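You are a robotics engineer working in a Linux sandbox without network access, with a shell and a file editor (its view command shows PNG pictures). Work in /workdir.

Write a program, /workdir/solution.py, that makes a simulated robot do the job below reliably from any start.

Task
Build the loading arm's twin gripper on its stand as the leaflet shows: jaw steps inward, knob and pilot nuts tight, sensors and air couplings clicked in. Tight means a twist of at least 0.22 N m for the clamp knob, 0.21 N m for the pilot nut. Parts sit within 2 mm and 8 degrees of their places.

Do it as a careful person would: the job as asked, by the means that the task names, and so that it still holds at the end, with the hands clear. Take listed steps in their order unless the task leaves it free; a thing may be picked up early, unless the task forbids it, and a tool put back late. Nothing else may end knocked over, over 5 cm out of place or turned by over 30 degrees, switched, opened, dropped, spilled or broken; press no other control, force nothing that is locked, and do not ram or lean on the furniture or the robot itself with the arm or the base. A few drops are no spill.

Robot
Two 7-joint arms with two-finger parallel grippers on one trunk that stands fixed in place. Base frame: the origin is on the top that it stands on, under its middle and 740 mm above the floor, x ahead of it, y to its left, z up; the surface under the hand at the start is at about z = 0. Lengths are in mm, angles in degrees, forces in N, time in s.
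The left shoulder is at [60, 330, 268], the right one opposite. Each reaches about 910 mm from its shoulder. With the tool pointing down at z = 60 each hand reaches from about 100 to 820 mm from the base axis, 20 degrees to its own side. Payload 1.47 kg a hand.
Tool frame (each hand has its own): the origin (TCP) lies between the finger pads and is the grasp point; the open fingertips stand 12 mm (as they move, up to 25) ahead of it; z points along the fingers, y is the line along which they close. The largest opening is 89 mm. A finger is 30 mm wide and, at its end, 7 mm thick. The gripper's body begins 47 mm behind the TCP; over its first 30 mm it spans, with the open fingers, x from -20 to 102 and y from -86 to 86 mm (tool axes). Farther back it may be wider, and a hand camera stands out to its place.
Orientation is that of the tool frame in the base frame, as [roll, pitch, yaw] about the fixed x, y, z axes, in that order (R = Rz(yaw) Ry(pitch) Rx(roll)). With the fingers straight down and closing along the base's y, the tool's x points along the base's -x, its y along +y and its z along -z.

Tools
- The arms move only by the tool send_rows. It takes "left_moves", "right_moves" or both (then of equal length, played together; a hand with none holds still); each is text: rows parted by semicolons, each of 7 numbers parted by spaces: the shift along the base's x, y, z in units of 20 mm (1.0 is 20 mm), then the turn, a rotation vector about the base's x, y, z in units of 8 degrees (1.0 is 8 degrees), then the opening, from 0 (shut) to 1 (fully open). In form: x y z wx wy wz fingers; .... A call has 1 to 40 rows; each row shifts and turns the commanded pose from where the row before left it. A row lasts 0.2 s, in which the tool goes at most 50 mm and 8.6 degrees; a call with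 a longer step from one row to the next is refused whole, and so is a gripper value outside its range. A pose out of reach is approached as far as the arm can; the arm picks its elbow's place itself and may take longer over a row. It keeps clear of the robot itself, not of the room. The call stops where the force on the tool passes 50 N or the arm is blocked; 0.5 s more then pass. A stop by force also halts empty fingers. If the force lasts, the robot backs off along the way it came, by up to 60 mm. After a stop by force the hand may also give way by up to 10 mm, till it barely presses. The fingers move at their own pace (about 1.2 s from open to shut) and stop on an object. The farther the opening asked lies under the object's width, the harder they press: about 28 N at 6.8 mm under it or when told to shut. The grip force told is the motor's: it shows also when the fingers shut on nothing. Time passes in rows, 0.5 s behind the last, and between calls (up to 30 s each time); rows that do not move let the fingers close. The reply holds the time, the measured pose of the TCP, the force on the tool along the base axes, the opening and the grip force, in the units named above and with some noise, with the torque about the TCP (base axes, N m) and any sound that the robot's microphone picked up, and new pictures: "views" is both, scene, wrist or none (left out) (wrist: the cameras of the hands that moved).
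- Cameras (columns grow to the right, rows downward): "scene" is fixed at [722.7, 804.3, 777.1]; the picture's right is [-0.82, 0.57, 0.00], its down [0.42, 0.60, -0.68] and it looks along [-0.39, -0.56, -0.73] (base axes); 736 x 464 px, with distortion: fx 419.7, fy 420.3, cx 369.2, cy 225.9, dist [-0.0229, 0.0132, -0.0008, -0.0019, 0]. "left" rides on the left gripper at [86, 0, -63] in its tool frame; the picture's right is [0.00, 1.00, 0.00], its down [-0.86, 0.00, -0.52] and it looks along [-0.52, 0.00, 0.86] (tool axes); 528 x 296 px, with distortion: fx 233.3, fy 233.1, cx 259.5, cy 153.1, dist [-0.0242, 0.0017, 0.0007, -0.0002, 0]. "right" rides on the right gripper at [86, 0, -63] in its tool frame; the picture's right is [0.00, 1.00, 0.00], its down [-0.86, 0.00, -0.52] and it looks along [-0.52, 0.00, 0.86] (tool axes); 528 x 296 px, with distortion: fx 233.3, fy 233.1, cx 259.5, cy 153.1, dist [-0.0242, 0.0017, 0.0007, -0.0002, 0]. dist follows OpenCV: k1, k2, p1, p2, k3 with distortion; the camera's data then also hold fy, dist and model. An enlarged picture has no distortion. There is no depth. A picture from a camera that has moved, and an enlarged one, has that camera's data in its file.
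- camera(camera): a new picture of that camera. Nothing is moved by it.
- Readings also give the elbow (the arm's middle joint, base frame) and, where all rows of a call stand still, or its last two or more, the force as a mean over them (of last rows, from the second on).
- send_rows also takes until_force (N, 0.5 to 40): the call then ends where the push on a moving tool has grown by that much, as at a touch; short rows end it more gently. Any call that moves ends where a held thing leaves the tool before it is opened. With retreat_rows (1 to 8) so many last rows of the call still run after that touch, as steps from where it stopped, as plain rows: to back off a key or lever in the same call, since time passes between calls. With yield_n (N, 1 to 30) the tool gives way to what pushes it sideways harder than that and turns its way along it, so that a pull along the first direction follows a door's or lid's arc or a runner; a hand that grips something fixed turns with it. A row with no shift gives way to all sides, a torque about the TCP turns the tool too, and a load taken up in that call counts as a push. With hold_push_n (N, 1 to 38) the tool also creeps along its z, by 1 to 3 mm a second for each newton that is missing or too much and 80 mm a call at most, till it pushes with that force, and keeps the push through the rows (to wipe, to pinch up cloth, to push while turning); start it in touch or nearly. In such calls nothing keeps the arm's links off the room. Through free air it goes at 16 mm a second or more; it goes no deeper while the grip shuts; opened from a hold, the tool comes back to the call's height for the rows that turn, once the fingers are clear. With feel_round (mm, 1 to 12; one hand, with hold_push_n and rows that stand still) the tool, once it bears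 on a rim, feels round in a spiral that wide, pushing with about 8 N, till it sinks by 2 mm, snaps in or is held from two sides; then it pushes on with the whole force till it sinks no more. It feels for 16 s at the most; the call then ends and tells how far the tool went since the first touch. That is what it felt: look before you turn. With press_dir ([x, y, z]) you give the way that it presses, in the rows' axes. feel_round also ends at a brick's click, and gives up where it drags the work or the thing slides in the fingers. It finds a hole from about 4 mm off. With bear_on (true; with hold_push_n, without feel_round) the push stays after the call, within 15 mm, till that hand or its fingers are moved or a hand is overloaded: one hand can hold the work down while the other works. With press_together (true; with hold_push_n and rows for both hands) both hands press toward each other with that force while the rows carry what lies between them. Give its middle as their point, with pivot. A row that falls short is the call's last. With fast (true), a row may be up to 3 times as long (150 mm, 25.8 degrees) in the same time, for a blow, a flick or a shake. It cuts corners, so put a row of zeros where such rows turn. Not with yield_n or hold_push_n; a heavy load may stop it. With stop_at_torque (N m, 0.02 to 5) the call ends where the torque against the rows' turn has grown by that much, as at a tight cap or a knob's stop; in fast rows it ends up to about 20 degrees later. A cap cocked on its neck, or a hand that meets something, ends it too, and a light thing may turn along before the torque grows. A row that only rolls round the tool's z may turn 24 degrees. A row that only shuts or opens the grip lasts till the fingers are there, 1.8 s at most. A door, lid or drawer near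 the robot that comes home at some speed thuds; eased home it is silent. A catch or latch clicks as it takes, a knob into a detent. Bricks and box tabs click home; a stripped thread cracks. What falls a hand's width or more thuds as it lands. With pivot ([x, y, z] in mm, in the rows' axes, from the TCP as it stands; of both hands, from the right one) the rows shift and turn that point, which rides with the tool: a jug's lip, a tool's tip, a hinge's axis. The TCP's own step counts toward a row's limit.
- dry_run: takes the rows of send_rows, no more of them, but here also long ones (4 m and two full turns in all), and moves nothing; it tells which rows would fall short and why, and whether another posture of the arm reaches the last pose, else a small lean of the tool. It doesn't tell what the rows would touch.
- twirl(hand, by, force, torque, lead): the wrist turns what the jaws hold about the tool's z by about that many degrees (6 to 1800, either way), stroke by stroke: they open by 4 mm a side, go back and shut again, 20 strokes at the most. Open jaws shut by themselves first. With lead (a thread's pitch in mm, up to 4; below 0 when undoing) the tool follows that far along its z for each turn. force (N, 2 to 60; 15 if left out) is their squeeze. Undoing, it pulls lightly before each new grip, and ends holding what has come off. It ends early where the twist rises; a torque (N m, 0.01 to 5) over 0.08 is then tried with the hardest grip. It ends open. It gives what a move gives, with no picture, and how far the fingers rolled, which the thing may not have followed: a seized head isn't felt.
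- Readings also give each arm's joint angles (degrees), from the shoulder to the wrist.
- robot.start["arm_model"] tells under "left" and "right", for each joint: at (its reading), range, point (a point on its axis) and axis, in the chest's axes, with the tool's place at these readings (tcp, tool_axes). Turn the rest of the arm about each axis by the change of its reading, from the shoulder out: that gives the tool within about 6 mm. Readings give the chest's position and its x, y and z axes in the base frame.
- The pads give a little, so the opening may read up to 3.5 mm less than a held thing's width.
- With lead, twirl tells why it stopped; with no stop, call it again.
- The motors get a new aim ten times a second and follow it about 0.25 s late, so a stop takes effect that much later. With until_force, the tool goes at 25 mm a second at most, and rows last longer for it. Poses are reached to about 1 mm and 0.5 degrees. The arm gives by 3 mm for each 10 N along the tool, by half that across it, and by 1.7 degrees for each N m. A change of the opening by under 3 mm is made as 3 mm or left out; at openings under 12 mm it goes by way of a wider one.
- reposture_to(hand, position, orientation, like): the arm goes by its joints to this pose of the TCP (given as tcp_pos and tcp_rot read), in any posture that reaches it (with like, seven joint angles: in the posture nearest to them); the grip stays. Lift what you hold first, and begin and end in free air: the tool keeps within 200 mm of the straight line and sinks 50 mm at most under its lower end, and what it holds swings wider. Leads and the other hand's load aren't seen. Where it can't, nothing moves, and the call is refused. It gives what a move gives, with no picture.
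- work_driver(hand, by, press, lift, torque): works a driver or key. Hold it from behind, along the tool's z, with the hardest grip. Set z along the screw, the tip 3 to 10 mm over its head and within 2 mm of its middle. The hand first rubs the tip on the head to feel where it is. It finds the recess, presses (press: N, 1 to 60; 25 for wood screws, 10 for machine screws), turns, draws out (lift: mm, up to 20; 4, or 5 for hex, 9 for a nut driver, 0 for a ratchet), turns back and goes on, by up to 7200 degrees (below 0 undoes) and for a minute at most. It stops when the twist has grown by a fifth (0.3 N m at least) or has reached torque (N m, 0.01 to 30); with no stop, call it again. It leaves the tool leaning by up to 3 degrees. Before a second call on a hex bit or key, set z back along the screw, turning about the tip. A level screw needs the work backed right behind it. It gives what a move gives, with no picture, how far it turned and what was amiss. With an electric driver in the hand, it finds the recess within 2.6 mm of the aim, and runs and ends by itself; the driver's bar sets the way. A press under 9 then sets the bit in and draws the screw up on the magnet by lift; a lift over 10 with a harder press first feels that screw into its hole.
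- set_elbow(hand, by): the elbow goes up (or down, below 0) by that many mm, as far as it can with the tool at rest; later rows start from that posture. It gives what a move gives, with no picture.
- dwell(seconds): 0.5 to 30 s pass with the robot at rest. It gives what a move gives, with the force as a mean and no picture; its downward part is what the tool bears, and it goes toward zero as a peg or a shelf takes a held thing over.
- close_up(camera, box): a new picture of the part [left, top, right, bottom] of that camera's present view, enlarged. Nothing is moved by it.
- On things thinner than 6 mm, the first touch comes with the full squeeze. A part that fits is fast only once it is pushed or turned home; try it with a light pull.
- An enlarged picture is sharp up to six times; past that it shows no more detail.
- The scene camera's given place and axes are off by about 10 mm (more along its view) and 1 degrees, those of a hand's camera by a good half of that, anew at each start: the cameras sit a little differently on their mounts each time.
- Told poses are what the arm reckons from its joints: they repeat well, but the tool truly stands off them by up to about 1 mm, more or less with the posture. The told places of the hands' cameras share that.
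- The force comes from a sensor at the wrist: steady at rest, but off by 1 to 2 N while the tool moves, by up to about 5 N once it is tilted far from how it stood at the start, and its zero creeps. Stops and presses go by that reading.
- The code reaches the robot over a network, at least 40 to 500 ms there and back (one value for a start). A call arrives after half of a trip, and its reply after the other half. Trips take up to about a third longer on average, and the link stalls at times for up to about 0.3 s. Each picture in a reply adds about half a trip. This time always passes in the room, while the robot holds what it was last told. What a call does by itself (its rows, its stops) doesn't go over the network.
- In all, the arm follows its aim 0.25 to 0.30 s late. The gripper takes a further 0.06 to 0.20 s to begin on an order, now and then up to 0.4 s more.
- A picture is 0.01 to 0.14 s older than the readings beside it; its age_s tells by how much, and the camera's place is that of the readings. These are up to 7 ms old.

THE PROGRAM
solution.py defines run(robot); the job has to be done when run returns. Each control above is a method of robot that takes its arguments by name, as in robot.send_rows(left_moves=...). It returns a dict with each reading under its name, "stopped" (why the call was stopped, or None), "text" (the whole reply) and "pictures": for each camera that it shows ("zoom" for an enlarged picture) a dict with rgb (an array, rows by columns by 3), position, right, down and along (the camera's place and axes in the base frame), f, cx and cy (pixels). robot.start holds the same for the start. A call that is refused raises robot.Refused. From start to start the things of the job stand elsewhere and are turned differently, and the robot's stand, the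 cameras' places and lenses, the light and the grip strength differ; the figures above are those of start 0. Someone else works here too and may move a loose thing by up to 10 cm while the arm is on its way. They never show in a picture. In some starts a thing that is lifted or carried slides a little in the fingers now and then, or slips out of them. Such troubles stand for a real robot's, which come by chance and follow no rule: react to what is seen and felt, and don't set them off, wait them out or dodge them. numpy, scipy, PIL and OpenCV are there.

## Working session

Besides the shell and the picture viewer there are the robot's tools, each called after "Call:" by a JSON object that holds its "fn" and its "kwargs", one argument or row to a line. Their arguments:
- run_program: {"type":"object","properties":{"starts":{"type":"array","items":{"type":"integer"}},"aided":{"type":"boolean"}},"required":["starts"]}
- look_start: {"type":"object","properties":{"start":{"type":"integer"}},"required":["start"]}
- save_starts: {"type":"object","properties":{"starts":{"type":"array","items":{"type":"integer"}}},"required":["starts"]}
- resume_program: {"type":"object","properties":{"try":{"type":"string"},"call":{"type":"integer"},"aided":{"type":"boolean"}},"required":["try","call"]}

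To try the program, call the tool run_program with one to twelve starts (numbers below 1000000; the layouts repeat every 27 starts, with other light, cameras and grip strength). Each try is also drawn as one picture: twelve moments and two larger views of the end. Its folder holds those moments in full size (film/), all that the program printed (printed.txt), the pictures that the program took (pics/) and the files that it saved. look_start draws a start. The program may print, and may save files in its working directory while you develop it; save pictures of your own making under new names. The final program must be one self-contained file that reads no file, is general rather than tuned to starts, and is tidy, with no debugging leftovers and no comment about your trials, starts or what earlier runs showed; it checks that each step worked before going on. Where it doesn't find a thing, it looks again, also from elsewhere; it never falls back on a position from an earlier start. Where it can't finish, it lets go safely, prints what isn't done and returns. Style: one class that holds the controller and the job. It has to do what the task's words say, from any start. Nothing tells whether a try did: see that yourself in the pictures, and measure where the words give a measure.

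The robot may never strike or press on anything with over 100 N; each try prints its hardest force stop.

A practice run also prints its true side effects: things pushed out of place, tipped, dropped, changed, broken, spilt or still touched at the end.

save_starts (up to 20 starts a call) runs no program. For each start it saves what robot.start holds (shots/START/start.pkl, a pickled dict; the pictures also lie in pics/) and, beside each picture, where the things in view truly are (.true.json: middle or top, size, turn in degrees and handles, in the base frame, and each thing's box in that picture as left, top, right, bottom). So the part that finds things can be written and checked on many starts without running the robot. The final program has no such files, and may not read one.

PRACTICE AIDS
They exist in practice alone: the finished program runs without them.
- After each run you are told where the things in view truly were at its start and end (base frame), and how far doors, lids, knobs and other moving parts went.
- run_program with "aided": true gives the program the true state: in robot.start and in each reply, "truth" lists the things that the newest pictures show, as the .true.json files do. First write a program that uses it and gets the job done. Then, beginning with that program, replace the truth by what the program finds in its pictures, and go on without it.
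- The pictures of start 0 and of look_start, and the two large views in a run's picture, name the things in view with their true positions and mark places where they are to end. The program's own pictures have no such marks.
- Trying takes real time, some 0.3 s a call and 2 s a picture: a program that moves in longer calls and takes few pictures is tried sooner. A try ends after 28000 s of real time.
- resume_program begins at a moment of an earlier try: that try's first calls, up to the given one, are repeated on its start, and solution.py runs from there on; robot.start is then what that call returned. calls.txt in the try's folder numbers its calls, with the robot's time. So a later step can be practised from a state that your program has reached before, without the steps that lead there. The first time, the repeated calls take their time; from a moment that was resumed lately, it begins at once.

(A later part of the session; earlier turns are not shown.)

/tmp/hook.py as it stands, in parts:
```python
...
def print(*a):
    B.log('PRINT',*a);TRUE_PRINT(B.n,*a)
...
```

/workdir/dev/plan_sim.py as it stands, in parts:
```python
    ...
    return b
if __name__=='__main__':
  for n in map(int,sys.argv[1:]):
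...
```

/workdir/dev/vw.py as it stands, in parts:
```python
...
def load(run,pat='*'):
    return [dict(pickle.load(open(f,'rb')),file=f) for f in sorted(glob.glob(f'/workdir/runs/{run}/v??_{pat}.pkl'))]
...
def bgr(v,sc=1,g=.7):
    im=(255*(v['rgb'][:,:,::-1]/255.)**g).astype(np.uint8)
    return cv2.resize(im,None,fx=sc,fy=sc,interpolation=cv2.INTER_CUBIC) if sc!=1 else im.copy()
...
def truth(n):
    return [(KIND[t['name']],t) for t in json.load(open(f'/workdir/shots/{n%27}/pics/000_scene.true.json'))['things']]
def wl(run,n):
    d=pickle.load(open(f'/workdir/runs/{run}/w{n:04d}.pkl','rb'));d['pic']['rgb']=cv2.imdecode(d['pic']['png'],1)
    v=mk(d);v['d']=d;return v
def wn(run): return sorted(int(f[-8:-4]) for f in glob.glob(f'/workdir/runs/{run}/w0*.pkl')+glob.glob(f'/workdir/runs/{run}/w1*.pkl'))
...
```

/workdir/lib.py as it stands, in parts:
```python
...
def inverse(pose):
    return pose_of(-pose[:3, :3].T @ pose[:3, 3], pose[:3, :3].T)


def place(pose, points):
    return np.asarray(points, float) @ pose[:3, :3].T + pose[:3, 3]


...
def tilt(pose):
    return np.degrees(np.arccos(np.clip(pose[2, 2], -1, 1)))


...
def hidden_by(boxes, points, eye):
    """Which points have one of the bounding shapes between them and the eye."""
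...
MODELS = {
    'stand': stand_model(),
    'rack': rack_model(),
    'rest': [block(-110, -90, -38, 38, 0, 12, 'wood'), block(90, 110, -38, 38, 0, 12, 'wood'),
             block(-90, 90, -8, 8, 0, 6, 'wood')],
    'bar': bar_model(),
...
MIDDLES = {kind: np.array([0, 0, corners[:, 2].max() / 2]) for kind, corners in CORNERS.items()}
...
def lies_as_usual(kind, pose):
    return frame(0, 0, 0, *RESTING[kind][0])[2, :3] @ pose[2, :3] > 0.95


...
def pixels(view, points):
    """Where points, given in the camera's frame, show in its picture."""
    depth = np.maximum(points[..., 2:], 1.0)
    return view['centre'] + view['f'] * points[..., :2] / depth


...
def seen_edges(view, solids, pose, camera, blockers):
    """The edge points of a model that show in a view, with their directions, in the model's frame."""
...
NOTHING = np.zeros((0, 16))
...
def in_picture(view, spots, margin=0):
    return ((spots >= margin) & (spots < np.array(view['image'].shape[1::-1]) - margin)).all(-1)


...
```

Call:
{"fn": "run_program", "kwargs": {
  "starts": [3,6,9,11,12,13,14,15,16,17,18,19]
}}

```text
start 3: the program ran to its end; ended at 122 s after 69 calls; force stops 0; side effects: none; picture: runs/014_start3/film.png
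truly, at the start (base frame, mm): carrier bar middle [467.0, -170.0, 55.0], turned -45.0 degrees; gripper body middle [199.0, -365.0, 18.0], turned 107.0 degrees; wedge piston middle [306.0, 25.0, 23.0], turned 37.0 degrees; jaw cover middle [230.0, 44.0, 12.0], turned -101.0 degrees; stepped jaw middle [626.0, -226.0, 15.0], turned -71.0 degrees; stepped jaw middle [757.0, -359.0, 15.0], turned 25.0 degrees; stepped jaw middle [538.0, -374.0, 15.0], turned -177.0 degrees; gripper body middle [156.0, -210.0, 18.0], turned 43.0 degrees; wedge piston middle [202.0, -119.0, 23.0], turned -140.0 degrees; jaw cover middle [201.0, 134.0, 12.0], turned -5.0 degrees; stepped jaw middle [423.0, -209.0, 15.0], turned 83.0 degrees; stepped jaw middle [355.0, -533.0, 15.0], turned -25.0 degrees; stepped jaw middle [837.0, -184.0, 15.0], turned -179.0 degrees; clamp knob middle [804.0, -495.0, 16.0], turned 23.0 degrees; pilot nut middle [313.0, -398.0, 11.0], turned 177.0 degrees; jaw sensor middle [443.0, -476.0, 7.0], turned 170.0 degrees
truly, at the end (base frame, mm): carrier bar middle [467.0, -170.0, 55.0], turned -45.0 degrees; gripper body middle [199.0, -365.0, 18.0], turned 107.0 degrees; wedge piston middle [306.0, 25.0, 23.0], turned 37.0 degrees; jaw cover middle [230.0, 44.0, 12.0], turned -101.0 degrees; stepped jaw middle [626.0, -226.0, 15.0], turned -71.0 degrees; stepped jaw middle [757.0, -359.0, 15.0], turned 25.0 degrees; stepped jaw middle [538.0, -374.0, 15.0], turned -177.0 degrees; gripper body middle [156.0, -210.0, 18.0], turned 43.0 degrees; wedge piston middle [202.0, -119.0, 23.0], turned -140.0 degrees; jaw cover middle [201.0, 134.0, 12.0], turned -5.0 degrees; stepped jaw middle [423.0, -209.0, 15.0], turned 83.0 degrees; stepped jaw middle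 [355.0, -533.0, 15.0], turned -25.0 degrees; stepped jaw middle [837.0, -184.0, 15.0], turned -179.0 degrees; clamp knob middle [804.0, -495.0, 16.0], turned 23.0 degrees; pilot nut middle [313.0, -398.0, 11.0], turned 177.0 degrees; jaw sensor middle [443.0, -476.0, 7.0], turned 170.0 degrees
69 Not fitted: bar, knob, body, body, piston, piston, jaw, jaw, jaw, jaw, jaw, jaw, cover, cover, nut, nut, coupling, coupling, sensor, sensor.
built 0 t 120.5 real 482 MB 427

start 6: the program ran to its end; ended at 99 s after 66 calls; force stops 0; side effects: none; picture: runs/014_start6/film.png
truly, at the start (base frame, mm): carrier bar middle [467.0, 170.0, 55.0], turned -135.0 degrees; wedge piston middle [557.0, 511.0, 23.0], turned 118.0 degrees; jaw cover middle [633.0, 493.0, 12.0], turned 55.0 degrees; stepped jaw middle [301.0, -220.0, 15.0], turned 177.0 degrees; stepped jaw middle [343.0, -177.0, 15.0], turned -138.0 degrees; stepped jaw middle [237.0, 122.0, 15.0], turned -101.0 degrees; gripper body middle [458.0, 446.0, 18.0], turned -100.0 degrees; wedge piston middle [531.0, 372.0, 23.0], turned 53.0 degrees; jaw cover middle [797.0, 271.0, 12.0], turned 2.0 degrees; stepped jaw middle [329.0, 123.0, 15.0], turned -123.0 degrees; stepped jaw middle [438.0, 217.0, 15.0], turned -153.0 degrees; stepped jaw middle [218.0, 23.0, 15.0], turned -123.0 degrees; clamp knob middle [331.0, -20.0, 16.0], turned 105.0 degrees; pilot nut middle [474.0, 86.0, 11.0], turned -25.0 degrees; jaw sensor middle [507.0, 280.0, 7.0], turned -69.0 degrees; air coupling middle [137.0, 103.0, 8.0], turned -73.0 degrees
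truly, at the end (base frame, mm): carrier bar middle [467.0, 170.0, 55.0], turned -135.0 degrees; gripper body middle [270.0, 408.0, 18.0], turned 176.0 degrees; wedge piston middle [557.0, 511.0, 23.0], turned 118.0 degrees; jaw cover middle [633.0, 493.0, 12.0], turned 55.0 degrees; stepped jaw middle [301.0, -220.0, 15.0], turned 177.0 degrees; stepped jaw middle [343.0, -177.0, 15.0], turned -138.0 degrees; stepped jaw middle [237.0, 122.0, 15.0], turned -101.0 degrees; gripper body middle [458.0, 446.0, 18.0], turned -100.0 degrees; wedge piston middle [531.0, 372.0, 23.0], turned 53.0 degrees; jaw cover middle [797.0, 271.0, 12.0], turned 2.0 degrees; stepped jaw middle [329.0, 123.0, 15.0], turned -123.0 degrees; stepped jaw middle [438.0, 217.0, 15.0], turned -153.0 degrees; stepped jaw middle [218.0, 23.0, 15.0], turned -123.0 degrees; clamp knob middle [331.0, -20.0, 16.0], turned 105.0 degrees; pilot nut middle [474.0, 86.0, 11.0], turned -25.0 degrees; jaw sensor middle [507.0, 280.0, 7.0], turned -69.0 degrees
66 Not fitted: bar, knob, body, body, piston, piston, jaw, jaw, jaw, jaw, jaw, jaw, cover, cover, nut, nut, coupling, coupling, sensor, sensor.
built 0 t 98.3 real 459 MB 428

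start 9: the program ran to its end; ended at 110 s after 66 calls; force stops 0; side effects: none; picture: runs/014_start9/film.png
truly, at the start (base frame, mm): carrier bar middle [471.0, 74.0, 55.0], turned 42.0 degrees; gripper body middle [547.0, 353.0, 18.0], turned -9.0 degrees; wedge piston middle [478.0, 532.0, 23.0], turned 130.0 degrees; jaw cover middle [852.0, 211.0, 12.0], turned -156.0 degrees; stepped jaw middle [435.0, -237.0, 15.0], turned -25.0 degrees; stepped jaw middle [318.0, -43.0, 15.0], turned -53.0 degrees; stepped jaw middle [279.0, -5.0, 15.0], turned 124.0 degrees; gripper body middle [220.0, 225.0, 18.0], turned -85.0 degrees; wedge piston middle [627.0, 246.0, 23.0], turned 178.0 degrees; jaw cover middle [666.0, 327.0, 12.0], turned -96.0 degrees; stepped jaw middle [135.0, 180.0, 15.0], turned -90.0 degrees; stepped jaw middle [331.0, 45.0, 15.0], turned 95.0 degrees; stepped jaw middle [203.0, 104.0, 15.0], turned 161.0 degrees; clamp knob middle [197.0, -32.0, 16.0], turned 141.0 degrees; pilot nut middle [157.0, 10.0, 11.0], turned 33.0 degrees; jaw sensor middle [180.0, 144.0, 7.0], turned -74.0 degrees
truly, at the end (base frame, mm): carrier bar middle [471.0, 74.0, 55.0], turned 42.0 degrees; gripper body middle [547.0, 353.0, 18.0], turned -9.0 degrees; wedge piston middle [478.0, 532.0, 23.0], turned 130.0 degrees; jaw cover middle [852.0, 211.0, 12.0], turned -156.0 degrees; stepped jaw middle [435.0, -237.0, 15.0], turned -25.0 degrees; stepped jaw middle [318.0, -43.0, 15.0], turned -53.0 degrees; stepped jaw middle [279.0, -5.0, 15.0], turned 124.0 degrees; gripper body middle [220.0, 225.0, 18.0], turned -85.0 degrees; wedge piston middle [627.0, 246.0, 23.0], turned 178.0 degrees; jaw cover middle [666.0, 327.0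, 12.0], turned -96.0 degrees; stepped jaw middle [135.0, 180.0, 15.0], turned -90.0 degrees; stepped jaw middle [331.0, 45.0, 15.0], turned 95.0 degrees; stepped jaw middle [203.0, 104.0, 15.0], turned 161.0 degrees; clamp knob middle [197.0, -32.0, 16.0], turned 141.0 degrees; pilot nut middle [157.0, 10.0, 11.0], turned 33.0 degrees; jaw sensor middle [180.0, 144.0, 7.0], turned -74.0 degrees
66 Not fitted: bar, knob, body, body, piston, piston, jaw, jaw, jaw, jaw, jaw, jaw, cover, cover, nut, nut, coupling, coupling, sensor, sensor.
built 0 t 109.3 real 400 MB 430

start 11: the program ran to its end; ended at 116 s after 69 calls; force stops 0; side effects: none; picture: runs/014_start11/film.png
truly, at the start (base frame, mm): carrier bar middle [467.0, 99.0, 55.0], turned -135.0 degrees; gripper body middle [599.0, 373.0, 18.0], turned 104.0 degrees; wedge piston middle [441.0, 555.0, 23.0], turned -128.0 degrees; jaw cover middle [826.0, 255.0, 12.0], turned 97.0 degrees; stepped jaw middle [225.0, 27.0, 15.0], turned -77.0 degrees; stepped jaw middle [68.0, 229.0, 15.0], turned -30.0 degrees; gripper body middle [747.0, 443.0, 18.0], turned 78.0 degrees; wedge piston middle [300.0, 394.0, 23.0], turned 152.0 degrees; jaw cover middle [444.0, 453.0, 12.0], turned -12.0 degrees; stepped jaw middle [221.0, 328.0, 15.0], turned -46.0 degrees; stepped jaw middle [260.0, 1.0, 15.0], turned 87.0 degrees; stepped jaw middle [274.0, -149.0, 15.0], turned 50.0 degrees; clamp knob middle [330.0, 56.0, 16.0], turned -14.0 degrees; pilot nut middle [329.0, -135.0, 11.0], turned 35.0 degrees; jaw sensor middle [190.0, 183.0, 7.0], turned 15.0 degrees; air coupling middle [207.0, 273.0, 8.0], turned 89.0 degrees
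truly, at the end (base frame, mm): carrier bar middle [467.0, 99.0, 55.0], turned -135.0 degrees; gripper body middle [599.0, 373.0, 18.0], turned 104.0 degrees; wedge piston middle [441.0, 555.0, 23.0], turned -128.0 degrees; jaw cover middle [826.0, 255.0, 12.0], turned 97.0 degrees; stepped jaw middle [169.0, -67.0, 15.0], turned -144.0 degrees; stepped jaw middle [225.0, 27.0, 15.0], turned -77.0 degrees; stepped jaw middle [68.0, 229.0, 15.0], turned -30.0 degrees; gripper body middle [747.0, 443.0, 18.0], turned 78.0 degrees; wedge piston middle [300.0, 394.0, 23.0], turned 152.0 degrees; jaw cover middle [444.0, 453.0, 12.0], turned -12.0 degrees; stepped jaw middle [221.0, 328.0, 15.0], turned -46.0 degrees; stepped jaw middle [260.0, 1.0, 15.0], turned 87.0 degrees; stepped jaw middle [274.0, -149.0, 15.0], turned 50.0 degrees; clamp knob middle [330.0, 56.0, 16.0], turned -14.0 degrees; pilot nut middle [329.0, -135.0, 11.0], turned 35.0 degrees; jaw sensor middle [190.0, 183.0, 7.0], turned 15.0 degrees
69 Not fitted: bar, knob, body, body, piston, piston, jaw, jaw, jaw, jaw, jaw, jaw, cover, cover, nut, nut, coupling, coupling, sensor, sensor.
built 0 t 115.0 real 392 MB 442

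start 12: the program ran to its end; ended at 99 s after 66 calls; force stops 0; side effects: none; picture: runs/014_start12/film.png
truly, at the start (base frame, mm): carrier bar middle [502.0, 134.0, 55.0], turned -135.0 degrees; gripper body middle [804.0, 422.0, 18.0], turned 12.0 degrees; wedge piston middle [337.0, 417.0, 23.0], turned 77.0 degrees; jaw cover middle [724.0, 481.0, 12.0], turned -173.0 degrees; stepped jaw middle [342.0, -15.0, 15.0], turned -172.0 degrees; stepped jaw middle [390.0, 116.0, 15.0], turned 120.0 degrees; gripper body middle [720.0, 345.0, 18.0], turned 2.0 degrees; wedge piston middle [440.0, 387.0, 23.0], turned 131.0 degrees; jaw cover middle [625.0, 385.0, 12.0], turned -107.0 degrees; stepped jaw middle [388.0, 342.0, 15.0], turned 30.0 degrees; stepped jaw middle [210.0, 335.0, 15.0], turned -80.0 degrees; stepped jaw middle [280.0, 245.0, 15.0], turned 140.0 degrees; clamp knob middle [432.0, -181.0, 16.0], turned 141.0 degrees; pilot nut middle [317.0, 277.0, 11.0], turned -152.0 degrees; jaw sensor middle [347.0, 76.0, 7.0], turned -60.0 degrees; air coupling middle [209.0, 132.0, 8.0], turned 157.0 degrees
truly, at the end (base frame, mm): carrier bar middle [502.0, 134.0, 55.0], turned -135.0 degrees; gripper body middle [804.0, 422.0, 18.0], turned 12.0 degrees; wedge piston middle [337.0, 417.0, 23.0], turned 77.0 degrees; jaw cover middle [724.0, 481.0, 12.0], turned -173.0 degrees; stepped jaw middle [200.0, -162.0, 15.0], turned 62.0 degrees; stepped jaw middle [342.0, -15.0, 15.0], turned -172.0 degrees; stepped jaw middle [390.0, 116.0, 15.0], turned 120.0 degrees; gripper body middle [720.0, 345.0, 18.0], turned 2.0 degrees; wedge piston middle [440.0, 387.0, 23.0], turned 131.0 degrees; jaw cover middle [625.0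, 385.0, 12.0], turned -107.0 degrees; stepped jaw middle [388.0, 342.0, 15.0], turned 30.0 degrees; stepped jaw middle [210.0, 335.0, 15.0], turned -80.0 degrees; stepped jaw middle [280.0, 245.0, 15.0], turned 140.0 degrees; clamp knob middle [432.0, -181.0, 16.0], turned 141.0 degrees; pilot nut middle [317.0, 277.0, 11.0], turned -152.0 degrees; jaw sensor middle [347.0, 76.0, 7.0], turned -60.0 degrees
66 Not fitted: bar, knob, body, body, piston, piston, jaw, jaw, jaw, jaw, jaw, jaw, cover, cover, nut, nut, coupling, coupling, sensor, sensor.
built 0 t 98.2 real 444 MB 430

start 13: the program ran to its end; ended at 100 s after 69 calls; force stops 0; side effects: none; picture: runs/014_start13/film.png
truly, at the start (base frame, mm): carrier bar middle [467.0, 99.0, 55.0], turned -135.0 degrees; gripper body middle [317.0, 314.0, 18.0], turned -123.0 degrees; wedge piston middle [450.0, 465.0, 23.0], turned -53.0 degrees; jaw cover middle [514.0, 502.0, 12.0], turned -40.0 degrees; stepped jaw middle [357.0, -207.0, 15.0], turned 147.0 degrees; stepped jaw middle [157.0, 198.0, 15.0], turned -20.0 degrees; stepped jaw middle [103.0, -2.0, 15.0], turned 37.0 degrees; gripper body middle [644.0, 475.0, 18.0], turned 172.0 degrees; wedge piston middle [481.0, 422.0, 23.0], turned 42.0 degrees; jaw cover middle [639.0, 283.0, 12.0], turned 133.0 degrees; stepped jaw middle [181.0, -33.0, 15.0], turned 93.0 degrees; stepped jaw middle [319.0, -81.0, 15.0], turned 140.0 degrees; stepped jaw middle [140.0, -124.0, 15.0], turned 111.0 degrees; clamp knob middle [163.0, 52.0, 16.0], turned 1.0 degrees; pilot nut middle [275.0, 3.0, 11.0], turned 144.0 degrees; jaw sensor middle [238.0, 241.0, 7.0], turned -49.0 degrees
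truly, at the end (base frame, mm): carrier bar middle [467.0, 99.0, 55.0], turned -135.0 degrees; gripper body middle [317.0, 314.0, 18.0], turned -123.0 degrees; wedge piston middle [450.0, 465.0, 23.0], turned -53.0 degrees; jaw cover middle [514.0, 502.0, 12.0], turned -40.0 degrees; stepped jaw middle [157.0, 198.0, 15.0], turned -20.0 degrees; stepped jaw middle [103.0, -2.0, 15.0], turned 37.0 degrees; gripper body middle [644.0, 475.0, 18.0], turned 172.0 degrees; wedge piston middle [481.0, 422.0, 23.0], turned 42.0 degrees; jaw cover middle [639.0, 283.0, 12.0], turned 133.0 degrees; stepped jaw middle [181.0, -33.0, 15.0], turned 93.0 degrees; stepped jaw middle [319.0, -81.0, 15.0], turned 140.0 degrees; stepped jaw middle [140.0, -124.0, 15.0], turned 111.0 degrees; clamp knob middle [163.0, 52.0, 16.0], turned 1.0 degrees; pilot nut middle [275.0, 3.0, 11.0], turned 144.0 degrees; air coupling middle [88.0, -165.0, 8.0], turned -119.0 degrees; pilot nut middle [230.0, -144.0, 11.0], turned 84.0 degrees
69 Not fitted: bar, knob, body, body, piston, piston, jaw, jaw, jaw, jaw, jaw, jaw, cover, cover, nut, nut, coupling, coupling, sensor, sensor.
built 0 t 100.3 real 455 MB 430

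start 14: the program ran to its end; ended at 91 s after 66 calls; force stops 0; side effects: none; picture: runs/014_start14/film.png
truly, at the start (base frame, mm): carrier bar middle [467.0, -170.0, 55.0], turned -45.0 degrees; gripper body middle [222.0, -276.0, 18.0], turned 47.0 degrees; wedge piston middle [356.0, 73.0, 23.0], turned -149.0 degrees; jaw cover middle [166.0, 58.0, 12.0], turned 125.0 degrees; stepped jaw middle [646.0, -300.0, 15.0], turned -96.0 degrees; stepped jaw middle [262.0, -457.0, 15.0], turned -169.0 degrees; stepped jaw middle [792.0, -433.0, 15.0], turned 72.0 degrees; gripper body middle [67.0, -160.0, 18.0], turned 10.0 degrees; wedge piston middle [381.0, 4.0, 23.0], turned 39.0 degrees; jaw cover middle [209.0, -73.0, 12.0], turned -28.0 degrees; stepped jaw middle [333.0, -145.0, 15.0], turned -10.0 degrees; stepped jaw middle [220.0, -399.0, 15.0], turned 101.0 degrees; stepped jaw middle [626.0, -230.0, 15.0], turned 92.0 degrees; clamp knob middle [756.0, -350.0, 16.0], turned -162.0 degrees; pilot nut middle [484.0, -99.0, 11.0], turned 29.0 degrees; jaw sensor middle [545.0, -453.0, 7.0], turned 52.0 degrees
truly, at the end (base frame, mm): carrier bar middle [467.0, -170.0, 55.0], turned -45.0 degrees; gripper body middle [222.0, -276.0, 18.0], turned 47.0 degrees; wedge piston middle [356.0, 73.0, 23.0], turned -149.0 degrees; jaw cover middle [166.0, 58.0, 12.0], turned 125.0 degrees; stepped jaw middle [646.0, -300.0, 15.0], turned -96.0 degrees; stepped jaw middle [262.0, -457.0, 15.0], turned -169.0 degrees; stepped jaw middle [792.0, -433.0, 15.0], turned 72.0 degrees; gripper body middle [67.0, -160.0, 18.0], turned 10.0 degrees; wedge piston middle [381.0, 4.0, 23.0], turned 39.0 degrees; jaw cover middle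 [209.0, -73.0, 12.0], turned -28.0 degrees; stepped jaw middle [333.0, -145.0, 15.0], turned -10.0 degrees; stepped jaw middle [220.0, -399.0, 15.0], turned 101.0 degrees; stepped jaw middle [626.0, -230.0, 15.0], turned 92.0 degrees; clamp knob middle [756.0, -350.0, 16.0], turned -162.0 degrees; pilot nut middle [484.0, -99.0, 11.0], turned 29.0 degrees; jaw sensor middle [545.0, -453.0, 7.0], turned 52.0 degrees
66 Not fitted: bar, knob, body, body, piston, piston, jaw, jaw, jaw, jaw, jaw, jaw, cover, cover, nut, nut, coupling, coupling, sensor, sensor.
built 0 t 90.5 real 437 MB 428

start 15: the program ran to its end; ended at 110 s after 66 calls; force stops 0; side effects: none; picture: runs/014_start15/film.png
truly, at the start (base frame, mm): carrier bar middle [467.0, -170.0, 55.0], turned -45.0 degrees; gripper body middle [71.0, -150.0, 18.0], turned 14.0 degrees; wedge piston middle [178.0, -67.0, 23.0], turned 35.0 degrees; jaw cover middle [291.0, 69.0, 12.0], turned -115.0 degrees; stepped jaw middle [637.0, -495.0, 15.0], turned -88.0 degrees; stepped jaw middle [506.0, -458.0, 15.0], turned -118.0 degrees; stepped jaw middle [708.0, -351.0, 15.0], turned -63.0 degrees; gripper body middle [183.0, -255.0, 18.0], turned -50.0 degrees; wedge piston middle [219.0, 81.0, 23.0], turned -148.0 degrees; jaw cover middle [259.0, -88.0, 12.0], turned -149.0 degrees; stepped jaw middle [294.0, -512.0, 15.0], turned -176.0 degrees; stepped jaw middle [447.0, -438.0, 15.0], turned -136.0 degrees; stepped jaw middle [548.0, -379.0, 15.0], turned -66.0 degrees; clamp knob middle [731.0, -297.0, 16.0], turned -57.0 degrees; pilot nut middle [357.0, -460.0, 11.0], turned 134.0 degrees; jaw sensor middle [472.0, -83.0, 7.0], turned -140.0 degrees
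truly, at the end (base frame, mm): carrier bar middle [467.0, -170.0, 55.0], turned -45.0 degrees; gripper body middle [71.0, -150.0, 18.0], turned 14.0 degrees; wedge piston middle [178.0, -67.0, 23.0], turned 35.0 degrees; jaw cover middle [291.0, 69.0, 12.0], turned -115.0 degrees; stepped jaw middle [637.0, -495.0, 15.0], turned -88.0 degrees; stepped jaw middle [506.0, -458.0, 15.0], turned -118.0 degrees; stepped jaw middle [708.0, -351.0, 15.0], turned -63.0 degrees; gripper body middle [183.0, -255.0, 18.0], turned -50.0 degrees; wedge piston middle [219.0, 81.0, 23.0], turned -148.0 degrees; jaw cover middle [259.0, -88.0, 12.0], turned -149.0 degrees; stepped jaw middle [294.0, -512.0, 15.0], turned -176.0 degrees; stepped jaw middle [447.0, -438.0, 15.0], turned -136.0 degrees; stepped jaw middle [548.0, -379.0, 15.0], turned -66.0 degrees; clamp knob middle [731.0, -297.0, 16.0], turned -57.0 degrees; pilot nut middle [357.0, -460.0, 11.0], turned 134.0 degrees; jaw sensor middle [472.0, -83.0, 7.0], turned -140.0 degrees
66 Not fitted: bar, knob, body, body, piston, piston, jaw, jaw, jaw, jaw, jaw, jaw, cover, cover, nut, nut, coupling, coupling, sensor, sensor.
built 0 t 108.7 real 488 MB 427

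start 16: the program ran to its end; ended at 97 s after 70 calls; force stops 0; side effects: none; picture: runs/014_start16/film.png
truly, at the start (base frame, mm): carrier bar middle [502.0, 134.0, 55.0], turned -135.0 degrees; gripper body middle [460.0, 518.0, 18.0], turned -86.0 degrees; wedge piston middle [762.0, 317.0, 23.0], turned 179.0 degrees; jaw cover middle [579.0, 393.0, 12.0], turned -68.0 degrees; stepped jaw middle [369.0, -169.0, 15.0], turned 34.0 degrees; stepped jaw middle [296.0, -187.0, 15.0], turned 28.0 degrees; stepped jaw middle [93.0, 192.0, 15.0], turned 30.0 degrees; gripper body middle [754.0, 451.0, 18.0], turned 41.0 degrees; wedge piston middle [672.0, 420.0, 23.0], turned -64.0 degrees; jaw cover middle [655.0, 487.0, 12.0], turned -62.0 degrees; stepped jaw middle [496.0, 214.0, 15.0], turned 83.0 degrees; stepped jaw middle [236.0, -186.0, 15.0], turned 80.0 degrees; stepped jaw middle [281.0, 38.0, 15.0], turned -68.0 degrees; clamp knob middle [87.0, -210.0, 16.0], turned -158.0 degrees; pilot nut middle [215.0, 164.0, 11.0], turned -91.0 degrees; jaw sensor middle [273.0, -125.0, 7.0], turned -110.0 degrees
truly, at the end (base frame, mm): carrier bar middle [502.0, 134.0, 55.0], turned -135.0 degrees; gripper body middle [460.0, 518.0, 18.0], turned -86.0 degrees; wedge piston middle [762.0, 317.0, 23.0], turned 179.0 degrees; jaw cover middle [579.0, 393.0, 12.0], turned -68.0 degrees; stepped jaw middle [369.0, -169.0, 15.0], turned 34.0 degrees; stepped jaw middle [296.0, -187.0, 15.0], turned 28.0 degrees; stepped jaw middle [93.0, 192.0, 15.0], turned 30.0 degrees; gripper body middle [754.0, 451.0, 18.0], turned 41.0 degrees; wedge piston middle [672.0, 420.0, 23.0], turned -64.0 degrees; jaw cover middle [655.0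, 487.0, 12.0], turned -62.0 degrees; stepped jaw middle [496.0, 214.0, 15.0], turned 83.0 degrees; stepped jaw middle [236.0, -186.0, 15.0], turned 80.0 degrees; stepped jaw middle [281.0, 38.0, 15.0], turned -68.0 degrees; clamp knob middle [87.0, -210.0, 16.0], turned -158.0 degrees; pilot nut middle [215.0, 164.0, 11.0], turned -91.0 degrees; jaw sensor middle [273.0, -125.0, 7.0], turned -110.0 degrees
70 Not fitted: bar, knob, body, body, piston, piston, jaw, jaw, jaw, jaw, jaw, jaw, cover, cover, nut, nut, coupling, coupling, sensor, sensor.
built 0 t 96.3 real 426 MB 462

start 17: the program ran to its end; ended at 104 s after 69 calls; force stops 0; side effects: none; picture: runs/014_start17/film.png
truly, at the start (base frame, mm): carrier bar middle [467.0, 170.0, 55.0], turned -135.0 degrees; gripper body middle [508.0, 678.0, 18.0], turned 47.0 degrees; wedge piston middle [420.0, 618.0, 23.0], turned 81.0 degrees; jaw cover middle [632.0, 427.0, 12.0], turned 134.0 degrees; stepped jaw middle [430.0, 217.0, 15.0], turned 126.0 degrees; stepped jaw middle [157.0, 88.0, 15.0], turned -175.0 degrees; stepped jaw middle [330.0, -54.0, 15.0], turned -73.0 degrees; gripper body middle [351.0, 455.0, 18.0], turned 176.0 degrees; wedge piston middle [592.0, 467.0, 23.0], turned 152.0 degrees; jaw cover middle [752.0, 439.0, 12.0], turned -130.0 degrees; stepped jaw middle [218.0, 258.0, 15.0], turned -118.0 degrees; stepped jaw middle [329.0, 113.0, 15.0], turned 55.0 degrees; stepped jaw middle [183.0, -129.0, 15.0], turned -79.0 degrees; clamp knob middle [149.0, 5.0, 16.0], turned -29.0 degrees; pilot nut middle [363.0, 162.0, 11.0], turned -172.0 degrees; jaw sensor middle [82.0, 104.0, 7.0], turned -139.0 degrees
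truly, at the end (base frame, mm): carrier bar middle [467.0, 170.0, 55.0], turned -135.0 degrees; gripper body middle [508.0, 678.0, 18.0], turned 47.0 degrees; wedge piston middle [420.0, 618.0, 23.0], turned 81.0 degrees; jaw cover middle [632.0, 427.0, 12.0], turned 134.0 degrees; stepped jaw middle [430.0, 217.0, 15.0], turned 126.0 degrees; stepped jaw middle [157.0, 88.0, 15.0], turned -175.0 degrees; stepped jaw middle [330.0, -54.0, 15.0], turned -73.0 degrees; gripper body middle [351.0, 455.0, 18.0], turned 176.0 degrees; wedge piston middle [592.0, 467.0, 23.0], turned 152.0 degrees; jaw cover middle [752.0, 439.0, 12.0], turned -130.0 degrees; stepped jaw middle [218.0, 258.0, 15.0], turned -118.0 degrees; stepped jaw middle [329.0, 113.0, 15.0], turned 55.0 degrees; stepped jaw middle [183.0, -129.0, 15.0], turned -79.0 degrees; clamp knob middle [149.0, 5.0, 16.0], turned -29.0 degrees; pilot nut middle [363.0, 162.0, 11.0], turned -172.0 degrees; jaw sensor middle [82.0, 104.0, 7.0], turned -139.0 degrees
69 Not fitted: bar, knob, body, body, piston, piston, jaw, jaw, jaw, jaw, jaw, jaw, cover, cover, nut, nut, coupling, coupling, sensor, sensor.
built 0 t 103.3 real 383 MB 429

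start 18: the program ran to its end; ended at 105 s after 67 calls; force stops 0; side effects: none; picture: runs/014_start18/film.png
truly, at the start (base frame, mm): carrier bar middle [483.0, 226.0, 55.0], turned -150.0 degrees; gripper body middle [751.0, 289.0, 18.0], turned 146.0 degrees; wedge piston middle [289.0, 460.0, 23.0], turned -113.0 degrees; jaw cover middle [455.0, 614.0, 12.0], turned 120.0 degrees; stepped jaw middle [290.0, 338.0, 15.0], turned 73.0 degrees; stepped jaw middle [320.0, 98.0, 15.0], turned 152.0 degrees; stepped jaw middle [328.0, 42.0, 15.0], turned 150.0 degrees; gripper body middle [618.0, 604.0, 18.0], turned 45.0 degrees; wedge piston middle [393.0, 392.0, 23.0], turned 24.0 degrees; jaw cover middle [694.0, 493.0, 12.0], turned 126.0 degrees; stepped jaw middle [294.0, -6.0, 15.0], turned 154.0 degrees; stepped jaw middle [449.0, 41.0, 15.0], turned -145.0 degrees; stepped jaw middle [41.0, 79.0, 15.0], turned -170.0 degrees; clamp knob middle [186.0, 361.0, 16.0], turned -76.0 degrees; pilot nut middle [270.0, -57.0, 11.0], turned 127.0 degrees; jaw sensor middle [170.0, 191.0, 7.0], turned 147.0 degrees
truly, at the end (base frame, mm): carrier bar middle [483.0, 226.0, 55.0], turned -150.0 degrees; gripper body middle [751.0, 289.0, 18.0], turned 146.0 degrees; wedge piston middle [289.0, 460.0, 23.0], turned -113.0 degrees; jaw cover middle [455.0, 614.0, 12.0], turned 120.0 degrees; stepped jaw middle [290.0, 338.0, 15.0], turned 73.0 degrees; stepped jaw middle [320.0, 98.0, 15.0], turned 152.0 degrees; stepped jaw middle [328.0, 42.0, 15.0], turned 150.0 degrees; gripper body middle [618.0, 604.0, 18.0], turned 45.0 degrees; wedge piston middle [393.0, 392.0, 23.0], turned 24.0 degrees; jaw cover middle [694.0,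 493.0, 12.0], turned 126.0 degrees; stepped jaw middle [294.0, -6.0, 15.0], turned 154.0 degrees; stepped jaw middle [449.0, 41.0, 15.0], turned -145.0 degrees; stepped jaw middle [41.0, 79.0, 15.0], turned -170.0 degrees; clamp knob middle [186.0, 361.0, 16.0], turned -76.0 degrees; pilot nut middle [270.0, -57.0, 11.0], turned 127.0 degrees; jaw sensor middle [170.0, 191.0, 7.0], turned 147.0 degrees
67 Not fitted: bar, knob, body, body, piston, piston, jaw, jaw, jaw, jaw, jaw, jaw, cover, cover, nut, nut, coupling, coupling, sensor, sensor.
built 0 t 104.2 real 427 MB 443

start 19: the program ran to its end; ended at 103 s after 70 calls; force stops 0; side effects: none; picture: runs/014_start19/film.png
truly, at the start (base frame, mm): carrier bar middle [396.0, 99.0, 55.0], turned -135.0 degrees; wedge piston middle [373.0, 374.0, 23.0], turned 45.0 degrees; jaw cover middle [644.0, 247.0, 12.0], turned 29.0 degrees; stepped jaw middle [293.0, 86.0, 15.0], turned 79.0 degrees; stepped jaw middle [363.0, 156.0, 15.0], turned 138.0 degrees; stepped jaw middle [188.0, -120.0, 15.0], turned -148.0 degrees; gripper body middle [192.0, 297.0, 18.0], turned 135.0 degrees; wedge piston middle [558.0, 540.0, 23.0], turned -117.0 degrees; jaw cover middle [501.0, 288.0, 12.0], turned -36.0 degrees; stepped jaw middle [557.0, 163.0, 15.0], turned 159.0 degrees; stepped jaw middle [260.0, 261.0, 15.0], turned 21.0 degrees; stepped jaw middle [305.0, -203.0, 15.0], turned -20.0 degrees; clamp knob middle [-9.0, 144.0, 16.0], turned 176.0 degrees; pilot nut middle [259.0, -154.0, 11.0], turned -19.0 degrees; jaw sensor middle [112.0, 152.0, 7.0], turned 150.0 degrees; air coupling middle [146.0, 1.0, 8.0], turned 157.0 degrees
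truly, at the end (base frame, mm): carrier bar middle [396.0, 99.0, 55.0], turned -135.0 degrees; gripper body middle [225.0, 439.0, 18.0], turned -159.0 degrees; wedge piston middle [373.0, 374.0, 23.0], turned 45.0 degrees; jaw cover middle [644.0, 247.0, 12.0], turned 29.0 degrees; stepped jaw middle [293.0, 86.0, 15.0], turned 79.0 degrees; stepped jaw middle [363.0, 156.0, 15.0], turned 138.0 degrees; stepped jaw middle [188.0, -120.0, 15.0], turned -148.0 degrees; gripper body middle [192.0, 297.0, 18.0], turned 135.0 degrees; wedge piston middle [558.0, 540.0, 23.0], turned -117.0 degrees; jaw cover middle [501.0, 288.0, 12.0], turned -36.0 degrees; stepped jaw middle [557.0, 163.0, 15.0], turned 159.0 degrees; stepped jaw middle [305.0, -203.0, 15.0], turned -20.0 degrees; clamp knob middle [-9.0, 144.0, 16.0], turned 176.0 degrees; pilot nut middle [259.0, -154.0, 11.0], turned -19.0 degrees; jaw sensor middle [112.0, 152.0, 7.0], turned 150.0 degrees; air coupling middle [146.0, 1.0, 8.0], turned 157.0 degrees
70 Not fitted: bar, knob, body, body, piston, piston, jaw, jaw, jaw, jaw, jaw, jaw, cover, cover, nut, nut, coupling, coupling, sensor, sensor.
built 0 t 102.6 real 407 MB 446
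```

```bash
cd /workdir; for r in runs/014_start*; do echo "$r $(grep -E 'LEAFLET|SEARCH|NOWAY|PRINT Set|dry|OOR: row [0-9]+ \(' $r/log.txt | cut -c1-200 | sed -e "s/'//g" | tr '\n' '|') $(grep STEP $r/log.txt)"; done; free -m
```

```text
runs/014_start11 28 46 LEAFLET [-91. 195.] -1.4|69 115 SEARCH left 399 {rack: 1, bar: 1, knob: 1, body: 2, piston: 2, jaw: 6, cover: 2, nut: 2, coupling: 2, sensor: 2}| 69 115 STEP 0 bar real 392 cpu 51
runs/014_start12 28 42 LEAFLET [-22. 213.] 0.1|66 98 SEARCH left 410 {rack: 1, bar: 1, knob: 1, body: 2, piston: 2, jaw: 6, cover: 2, nut: 3, coupling: 2, sensor: 2}| 66 98 STEP 0 bar real 444 cpu 66
runs/014_start13 28 36 LEAFLET [-27. 231.] -2.8|69 100 SEARCH left 403 {rack: 1, bar: 1, knob: 1, body: 2, piston: 2, jaw: 6, cover: 2, nut: 3, coupling: 2, sensor: 2}| 69 100 STEP 0 bar real 454 cpu 80
runs/014_start14 29 38 LEAFLET [  4. 242.] -0.6|66 90 SEARCH right 450 {rack: 1, bar: 1, knob: 1, body: 2, piston: 2, jaw: 6, cover: 2, nut: 2, coupling: 1, sensor: 2}| 66 90 STEP 0 bar real 436 cpu 86
runs/014_start15 29 46 LEAFLET [  3. 243.] -0.5|66 109 SEARCH right 450 {rack: 1, bar: 1, knob: 1, body: 2, piston: 2, jaw: 6, cover: 2, nut: 2, coupling: 2, sensor: 2}| 66 109 STEP 0 bar real 487 cpu 89
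runs/014_start16 28 38 LEAFLET [-61. 226.] -0.2|70 96 SEARCH left 411 {rack: 1, bar: 1, knob: 1, body: 2, piston: 2, jaw: 6, cover: 2, nut: 2, coupling: 2, sensor: 2}| 70 96 STEP 0 bar real 425 cpu 71
runs/014_start17 28 38 LEAFLET [  2. 242.] -0.5|69 103 SEARCH left 410 {rack: 1, bar: 1, knob: 1, body: 2, piston: 2, jaw: 6, cover: 2, nut: 2, coupling: 2, sensor: 2}| 69 103 STEP 0 bar real 383 cpu 51
runs/014_start18 28 43 LEAFLET [  6. 249.] -0.5|67 104 SEARCH left 410 {rack: 1, rest: 1, bar: 1, knob: 1, body: 2, piston: 2, jaw: 6, cover: 2, nut: 3, coupling: 2, sensor: 2}| 67 104 STEP 0 bar real 427 cpu 60
runs/014_start19 28 42 LEAFLET [  4. 249.] -0.4|70 103 SEARCH left 388 {rack: 1, bar: 1, knob: 1, body: 2, piston: 2, jaw: 6, cover: 2, nut: 2, coupling: 2, sensor: 2}| 70 103 STEP 0 bar real 406 cpu 58
runs/014_start3 29 49 LEAFLET [  3. 242.] -0.2|69 120 SEARCH right 450 {rack: 1, bar: 1, knob: 1, body: 2, piston: 2, jaw: 6, cover: 2, nut: 2, coupling: 2, sensor: 2}| 69 120 STEP 0 bar real 481 cpu 79
runs/014_start6 28 41 LEAFLET [-13. 243.] -2.1|66 98 SEARCH left 408 {rack: 1, bar: 1, knob: 1, body: 2, piston: 2, jaw: 6, cover: 2, nut: 2, coupling: 2, sensor: 2}| 66 98 STEP 0 bar real 459 cpu 75
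runs/014_start9 29 44 LEAFLET [ -7. 223.] 1.3|66 109 SEARCH left 402 {rack: 1, bar: 1, knob: 1, body: 2, piston: 2, jaw: 6, cover: 2, nut: 2, coupling: 1, sensor: 2}| 66 109 STEP 0 bar real 400 cpu 56
               total        used        free      shared  buff/cache   available
Mem:            3984         338        3409          13         463        3646
Swap:              0           0           0
```

```bash
cd /workdir && cat > dev/t8.py <<'EOF'
from vw import *
import sys
for run in sys.argv[1:]:
    st=pickle.load(open(sorted(glob.glob(f'runs/{run}/state*.pk'),key=lambda f:int(f.split('state')[-1][:-3]))[0],'rb'))
    n=int(run.split('start')[1]);T=truth(n);out=[]
    for t in st['things']:
        if t['kind'] in('rack','rest'): continue
        m=place(t['pose'],MIDDLES[t['kind']])
        d=min([np.hypot(*(m-q['centre'])[:2]) for k,q in T if k==t['kind']]+[999])
        if d>2.5 or not lies_as_usual(t['kind'],t['pose']): out.append('%s%s b%s d%.0f t%d e%.2f c%.2f r%d'%(t['kind'][:4],place(inverse(st['stand']),m)[:2].round().astype(int),m[:2].round().astype(int),d,tilt(t['pose']),t['edges'],t.get('colour',0),t.get('range',0)))
    print(run,'; '.join(out))
EOF
./py dev/t8.py $(cd runs; ls -d 014_*)
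```

```text
014_start11 nut[170 292] b[ 454 -128] d125 t0 e0.48 c0.83 r428; coup[156 254] b[437 -92] d431 t93 e0.78 c0.55 r409; body[-290   42] b[602 373] d3 t0 e0.60 c0.86 r381; body[-443   97] b[750 442] d3 t0 e0.61 c0.96 r367; jaw[328  48] b[169 -68] d110 t0 e0.68 c0.50 r437; sens[474 113] b[ 112 -217] d408 t93 e0.66 c0.83 r460
014_start12 jaw[423 136] b[ 200 -162] d205 t0 e0.72 c0.74 r405; coup[298 -53] b[154  60] d90 t93 e0.68 c0.41 r365; nut[263  32] b[240  25] d263 t0 e0.41 c0.51 r357; nut[ 257 -265] b[ 34 240] d286 t90 e0.44 c0.84 r410; sens[-2 60] b[447 192] d154 t93 e0.67 c0.72 r459
014_start13 body[-394   -2] b[645 478] d3 t0 e0.52 c0.83 r460; sens[154 -81] b[201 146] d102 t93 e0.61 c0.85 r390; body[ -46 -121] b[315 315] d3 t0 e0.61 c0.64 r549; coup[261 199] b[ 324 -128] d999 t93 e0.66 c0.45 r384; nut[339 144] b[ 229 -144] d153 t0 e0.56 c0.84 r377; coup[453  59] b[  89 -164] d999 t93 e0.66 c0.54 r381; nut[339 124] b[ 216 -129] d145 t90 e0.41 c0.80 r363
014_start14 body[ -96 -108] b[ 223 -278] d3 t0 e0.56 c0.75 r494; jaw[  57 -210] b[ 259 -458] d3 t0 e0.80 c0.57 r457; coup[ 245 -104] b[ 466 -516] d999 t93 e0.72 c0.39 r441; sens[401 -19] b[ 637 -566] d146 t93 e0.73 c0.75 r369; body[-286 -137] b[  67 -164] d4 t0 e0.51 c0.67 r381; nut[163  70] b[ 532 -335] d241 t0 e0.60 c0.77 r434; sens[254  -2] b[ 546 -450] d3 t93 e0.68 c0.61 r464
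014_start15 cove[-203   56] b[264 -85] d6 t119 e0.41 c0.80 r304; body[-291 -128] b[  72 -153] d3 t0 e0.60 c0.77 r376; sens[48 82] b[ 460 -245] d163 t93 e0.65 c0.59 r456; coup[10 72] b[ 426 -225] d999 t93 e0.72 c0.30 r485; nut[236 137] b[ 632 -339] d300 t0 e0.64 c0.92 r396; coup[384 164] b[ 755 -425] d999 t93 e0.78 c0.32 r402
014_start16 sens[192 -22] b[251 114] d240 t93 e0.65 c0.74 r490; body[-239 -164] b[456 519] d4 t0 e0.53 c0.66 r449; coup[221 229] b[408 -85] d999 t93 e0.70 c0.40 r400; coup[231 168] b[358 -48] d999 t93 e0.67 c0.42 r382; nut[306  60] b[229 -25] d189 t0 e0.58 c0.90 r373
014_start17 nut[ 48 201] b[476  93] d132 t0 e0.56 c0.60 r444; sens[448  74] b[ 103 -100] d206 t93 e0.70 c0.81 r433; coup[214  18] b[229 104] d999 t93 e0.80 c0.51 r365; coup[ 173 -104] b[172 219] d999 t93 e0.76 c0.47 r445; body[-389 -187] b[511 676] d3 t0 e0.57 c0.42 r431
014_start18 coup[386 221] b[ 251 -161] d999 t93 e0.84 c0.53 r451; coup[325 244] b[ 310 -134] d999 t93 e0.82 c0.46 r444; nut[311  -8] b[143  54] d169 t0 e0.61 c0.74 r387; sens[293 -72] b[109 112] d99 t93 e0.69 c0.72 r384; nut[709 241] b[  37 -404] d418 t90 e0.40 c0.87 r518; body[-288  256] b[753 292] d3 t0 e0.72 c0.95 r364; body[-413  -57] b[619 602] d3 t0 e0.63 c0.44 r495
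014_start19 body[   2 -144] b[194 299] d3 t0 e0.60 c0.74 r493; nut[198  54] b[194  20] d186 t0 e0.57 c0.83 r395; sens[366  50] b[ 73 -96] d251 t93 e0.74 c0.78 r396; coup[481 111] b[  34 -220] d248 t93 e0.70 c0.55 r416; body[-119 -224] b[223 441] d147 t0 e0.60 c0.88 r349
014_start3 coup[  89 -182] b[ 302 -460] d999 t93 e0.82 c0.37 r434; sens[342 134] b[ 705 -415] d269 t93 e0.82 c0.71 r355; coup[511  38] b[ 757 -602] d999 t93 e0.85 c0.60 r367; body[-188 -109] b[ 158 -213] d3 t0 e0.67 c0.82 r353; nut[235   5] b[ 538 -430] d227 t90 e0.45 c0.53 r448; jaw[272 394] b[ 838 -181] d3 t0 e0.64 c0.83 r465
014_start6 coup[192  79] b[288  77] d153 t93 e0.79 c0.58 r318; sens[303 240] b[ 323 -115] d435 t93 e0.76 c0.81 r366; nut[464  84] b[ 100 -119] d427 t0 e0.55 c0.77 r371; body[ -32 -170] b[270 411] d191 t0 e0.63 c0.84 r356; body[-188  -64] b[455 448] d3 t0 e0.64 c0.37 r446
014_start9 body[  89 -126] b[216 224] d4 t0 e0.55 c0.72 r537; body[-234   18] b[546 351] d3 t0 e0.59 c0.90 r439; sens[-7 78] b[428 148] d248 t93 e0.77 c0.80 r429; nut[321 158] b[ 254 -141] d179 t0 e0.54 c0.84 r356; coup[453  77] b[ 103 -177] d999 t93 e0.77 c0.63 r369
```

```bash
cd /workdir && cat > dev/crop.py <<'EOF'
from vw import *
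import sys
def last_state(run,k=0): return pickle.load(open(sorted(glob.glob(f'runs/{run}/state*.pk'),key=lambda f:int(f.split('state')[-1][:-3]))[k],'rb'))
def crops(run,p,things,count=2,size=45,lo=20,hi=9999):
    c=[]
    for n in wn(run):
        if not lo<n<hi: continue
        v=wl(run,n);l=place(inverse(v['pose']),p);s=pixels(v,l)
        if l[2]>50 and in_picture(v,s,8) and not hidden_by(v['fingers'],np.array([p],float),v['pose'][:3,3])[0]: c.append((np.linalg.norm(l),n,v,s))
    out=[]
    for d,n,v,s in sorted(c,key=lambda e:e[0])[:count]:
        r=size*v['f']/l[2] if 0 else size*v['f']/place(inverse(v['pose']),p)[2];sc=110/r
        M=np.array([[sc,0,110-sc*s[0]],[0,sc,110-sc*s[1]]]);im=cv2.warpAffine(bgr(v),M,(220,220),flags=cv2.INTER_CUBIC)
        for t in things:
            if np.linalg.norm(t['pose'][:3,3]-p)<60:
                P,_=seen_edges(v,MODELS[t['kind']],t['pose'],v['pose'],NOTHING)
                for x,y in pixels(v,place(inverse(v['pose'])@t['pose'],P))@M[:,:2].T+M[:,2]: cv2.circle(im,(int(x),int(y)),0,(0,255,0),-1)
        cv2.putText(im,'%s %d r%d'%(run[-7:],n,d),(2,12),0,.4,(255,0,255),1);out.append(im)
    return out+[np.zeros((220,220,3),np.uint8)]*(count-len(out))
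if __name__=='__main__':
    ims=[]
    for a in sys.argv[1:]:
        run,x,y=a.split(',');ims+=crops(run,np.array([float(x),float(y),10]),last_state(run)['things'])
    while len(ims)%6: ims.append(np.zeros((220,220,3),np.uint8))
    cv2.imwrite('v/a.png',np.vstack([np.hstack(ims[i:i+6]) for i in range(0,len(ims),6)]))
EOF
./py dev/crop.py 014_start12,240,25 014_start12,34,240 014_start13,216,-129 014_start15,264,-85 014_start18,37,-404 014_start3,538,-430
```

```text
(no output)
```

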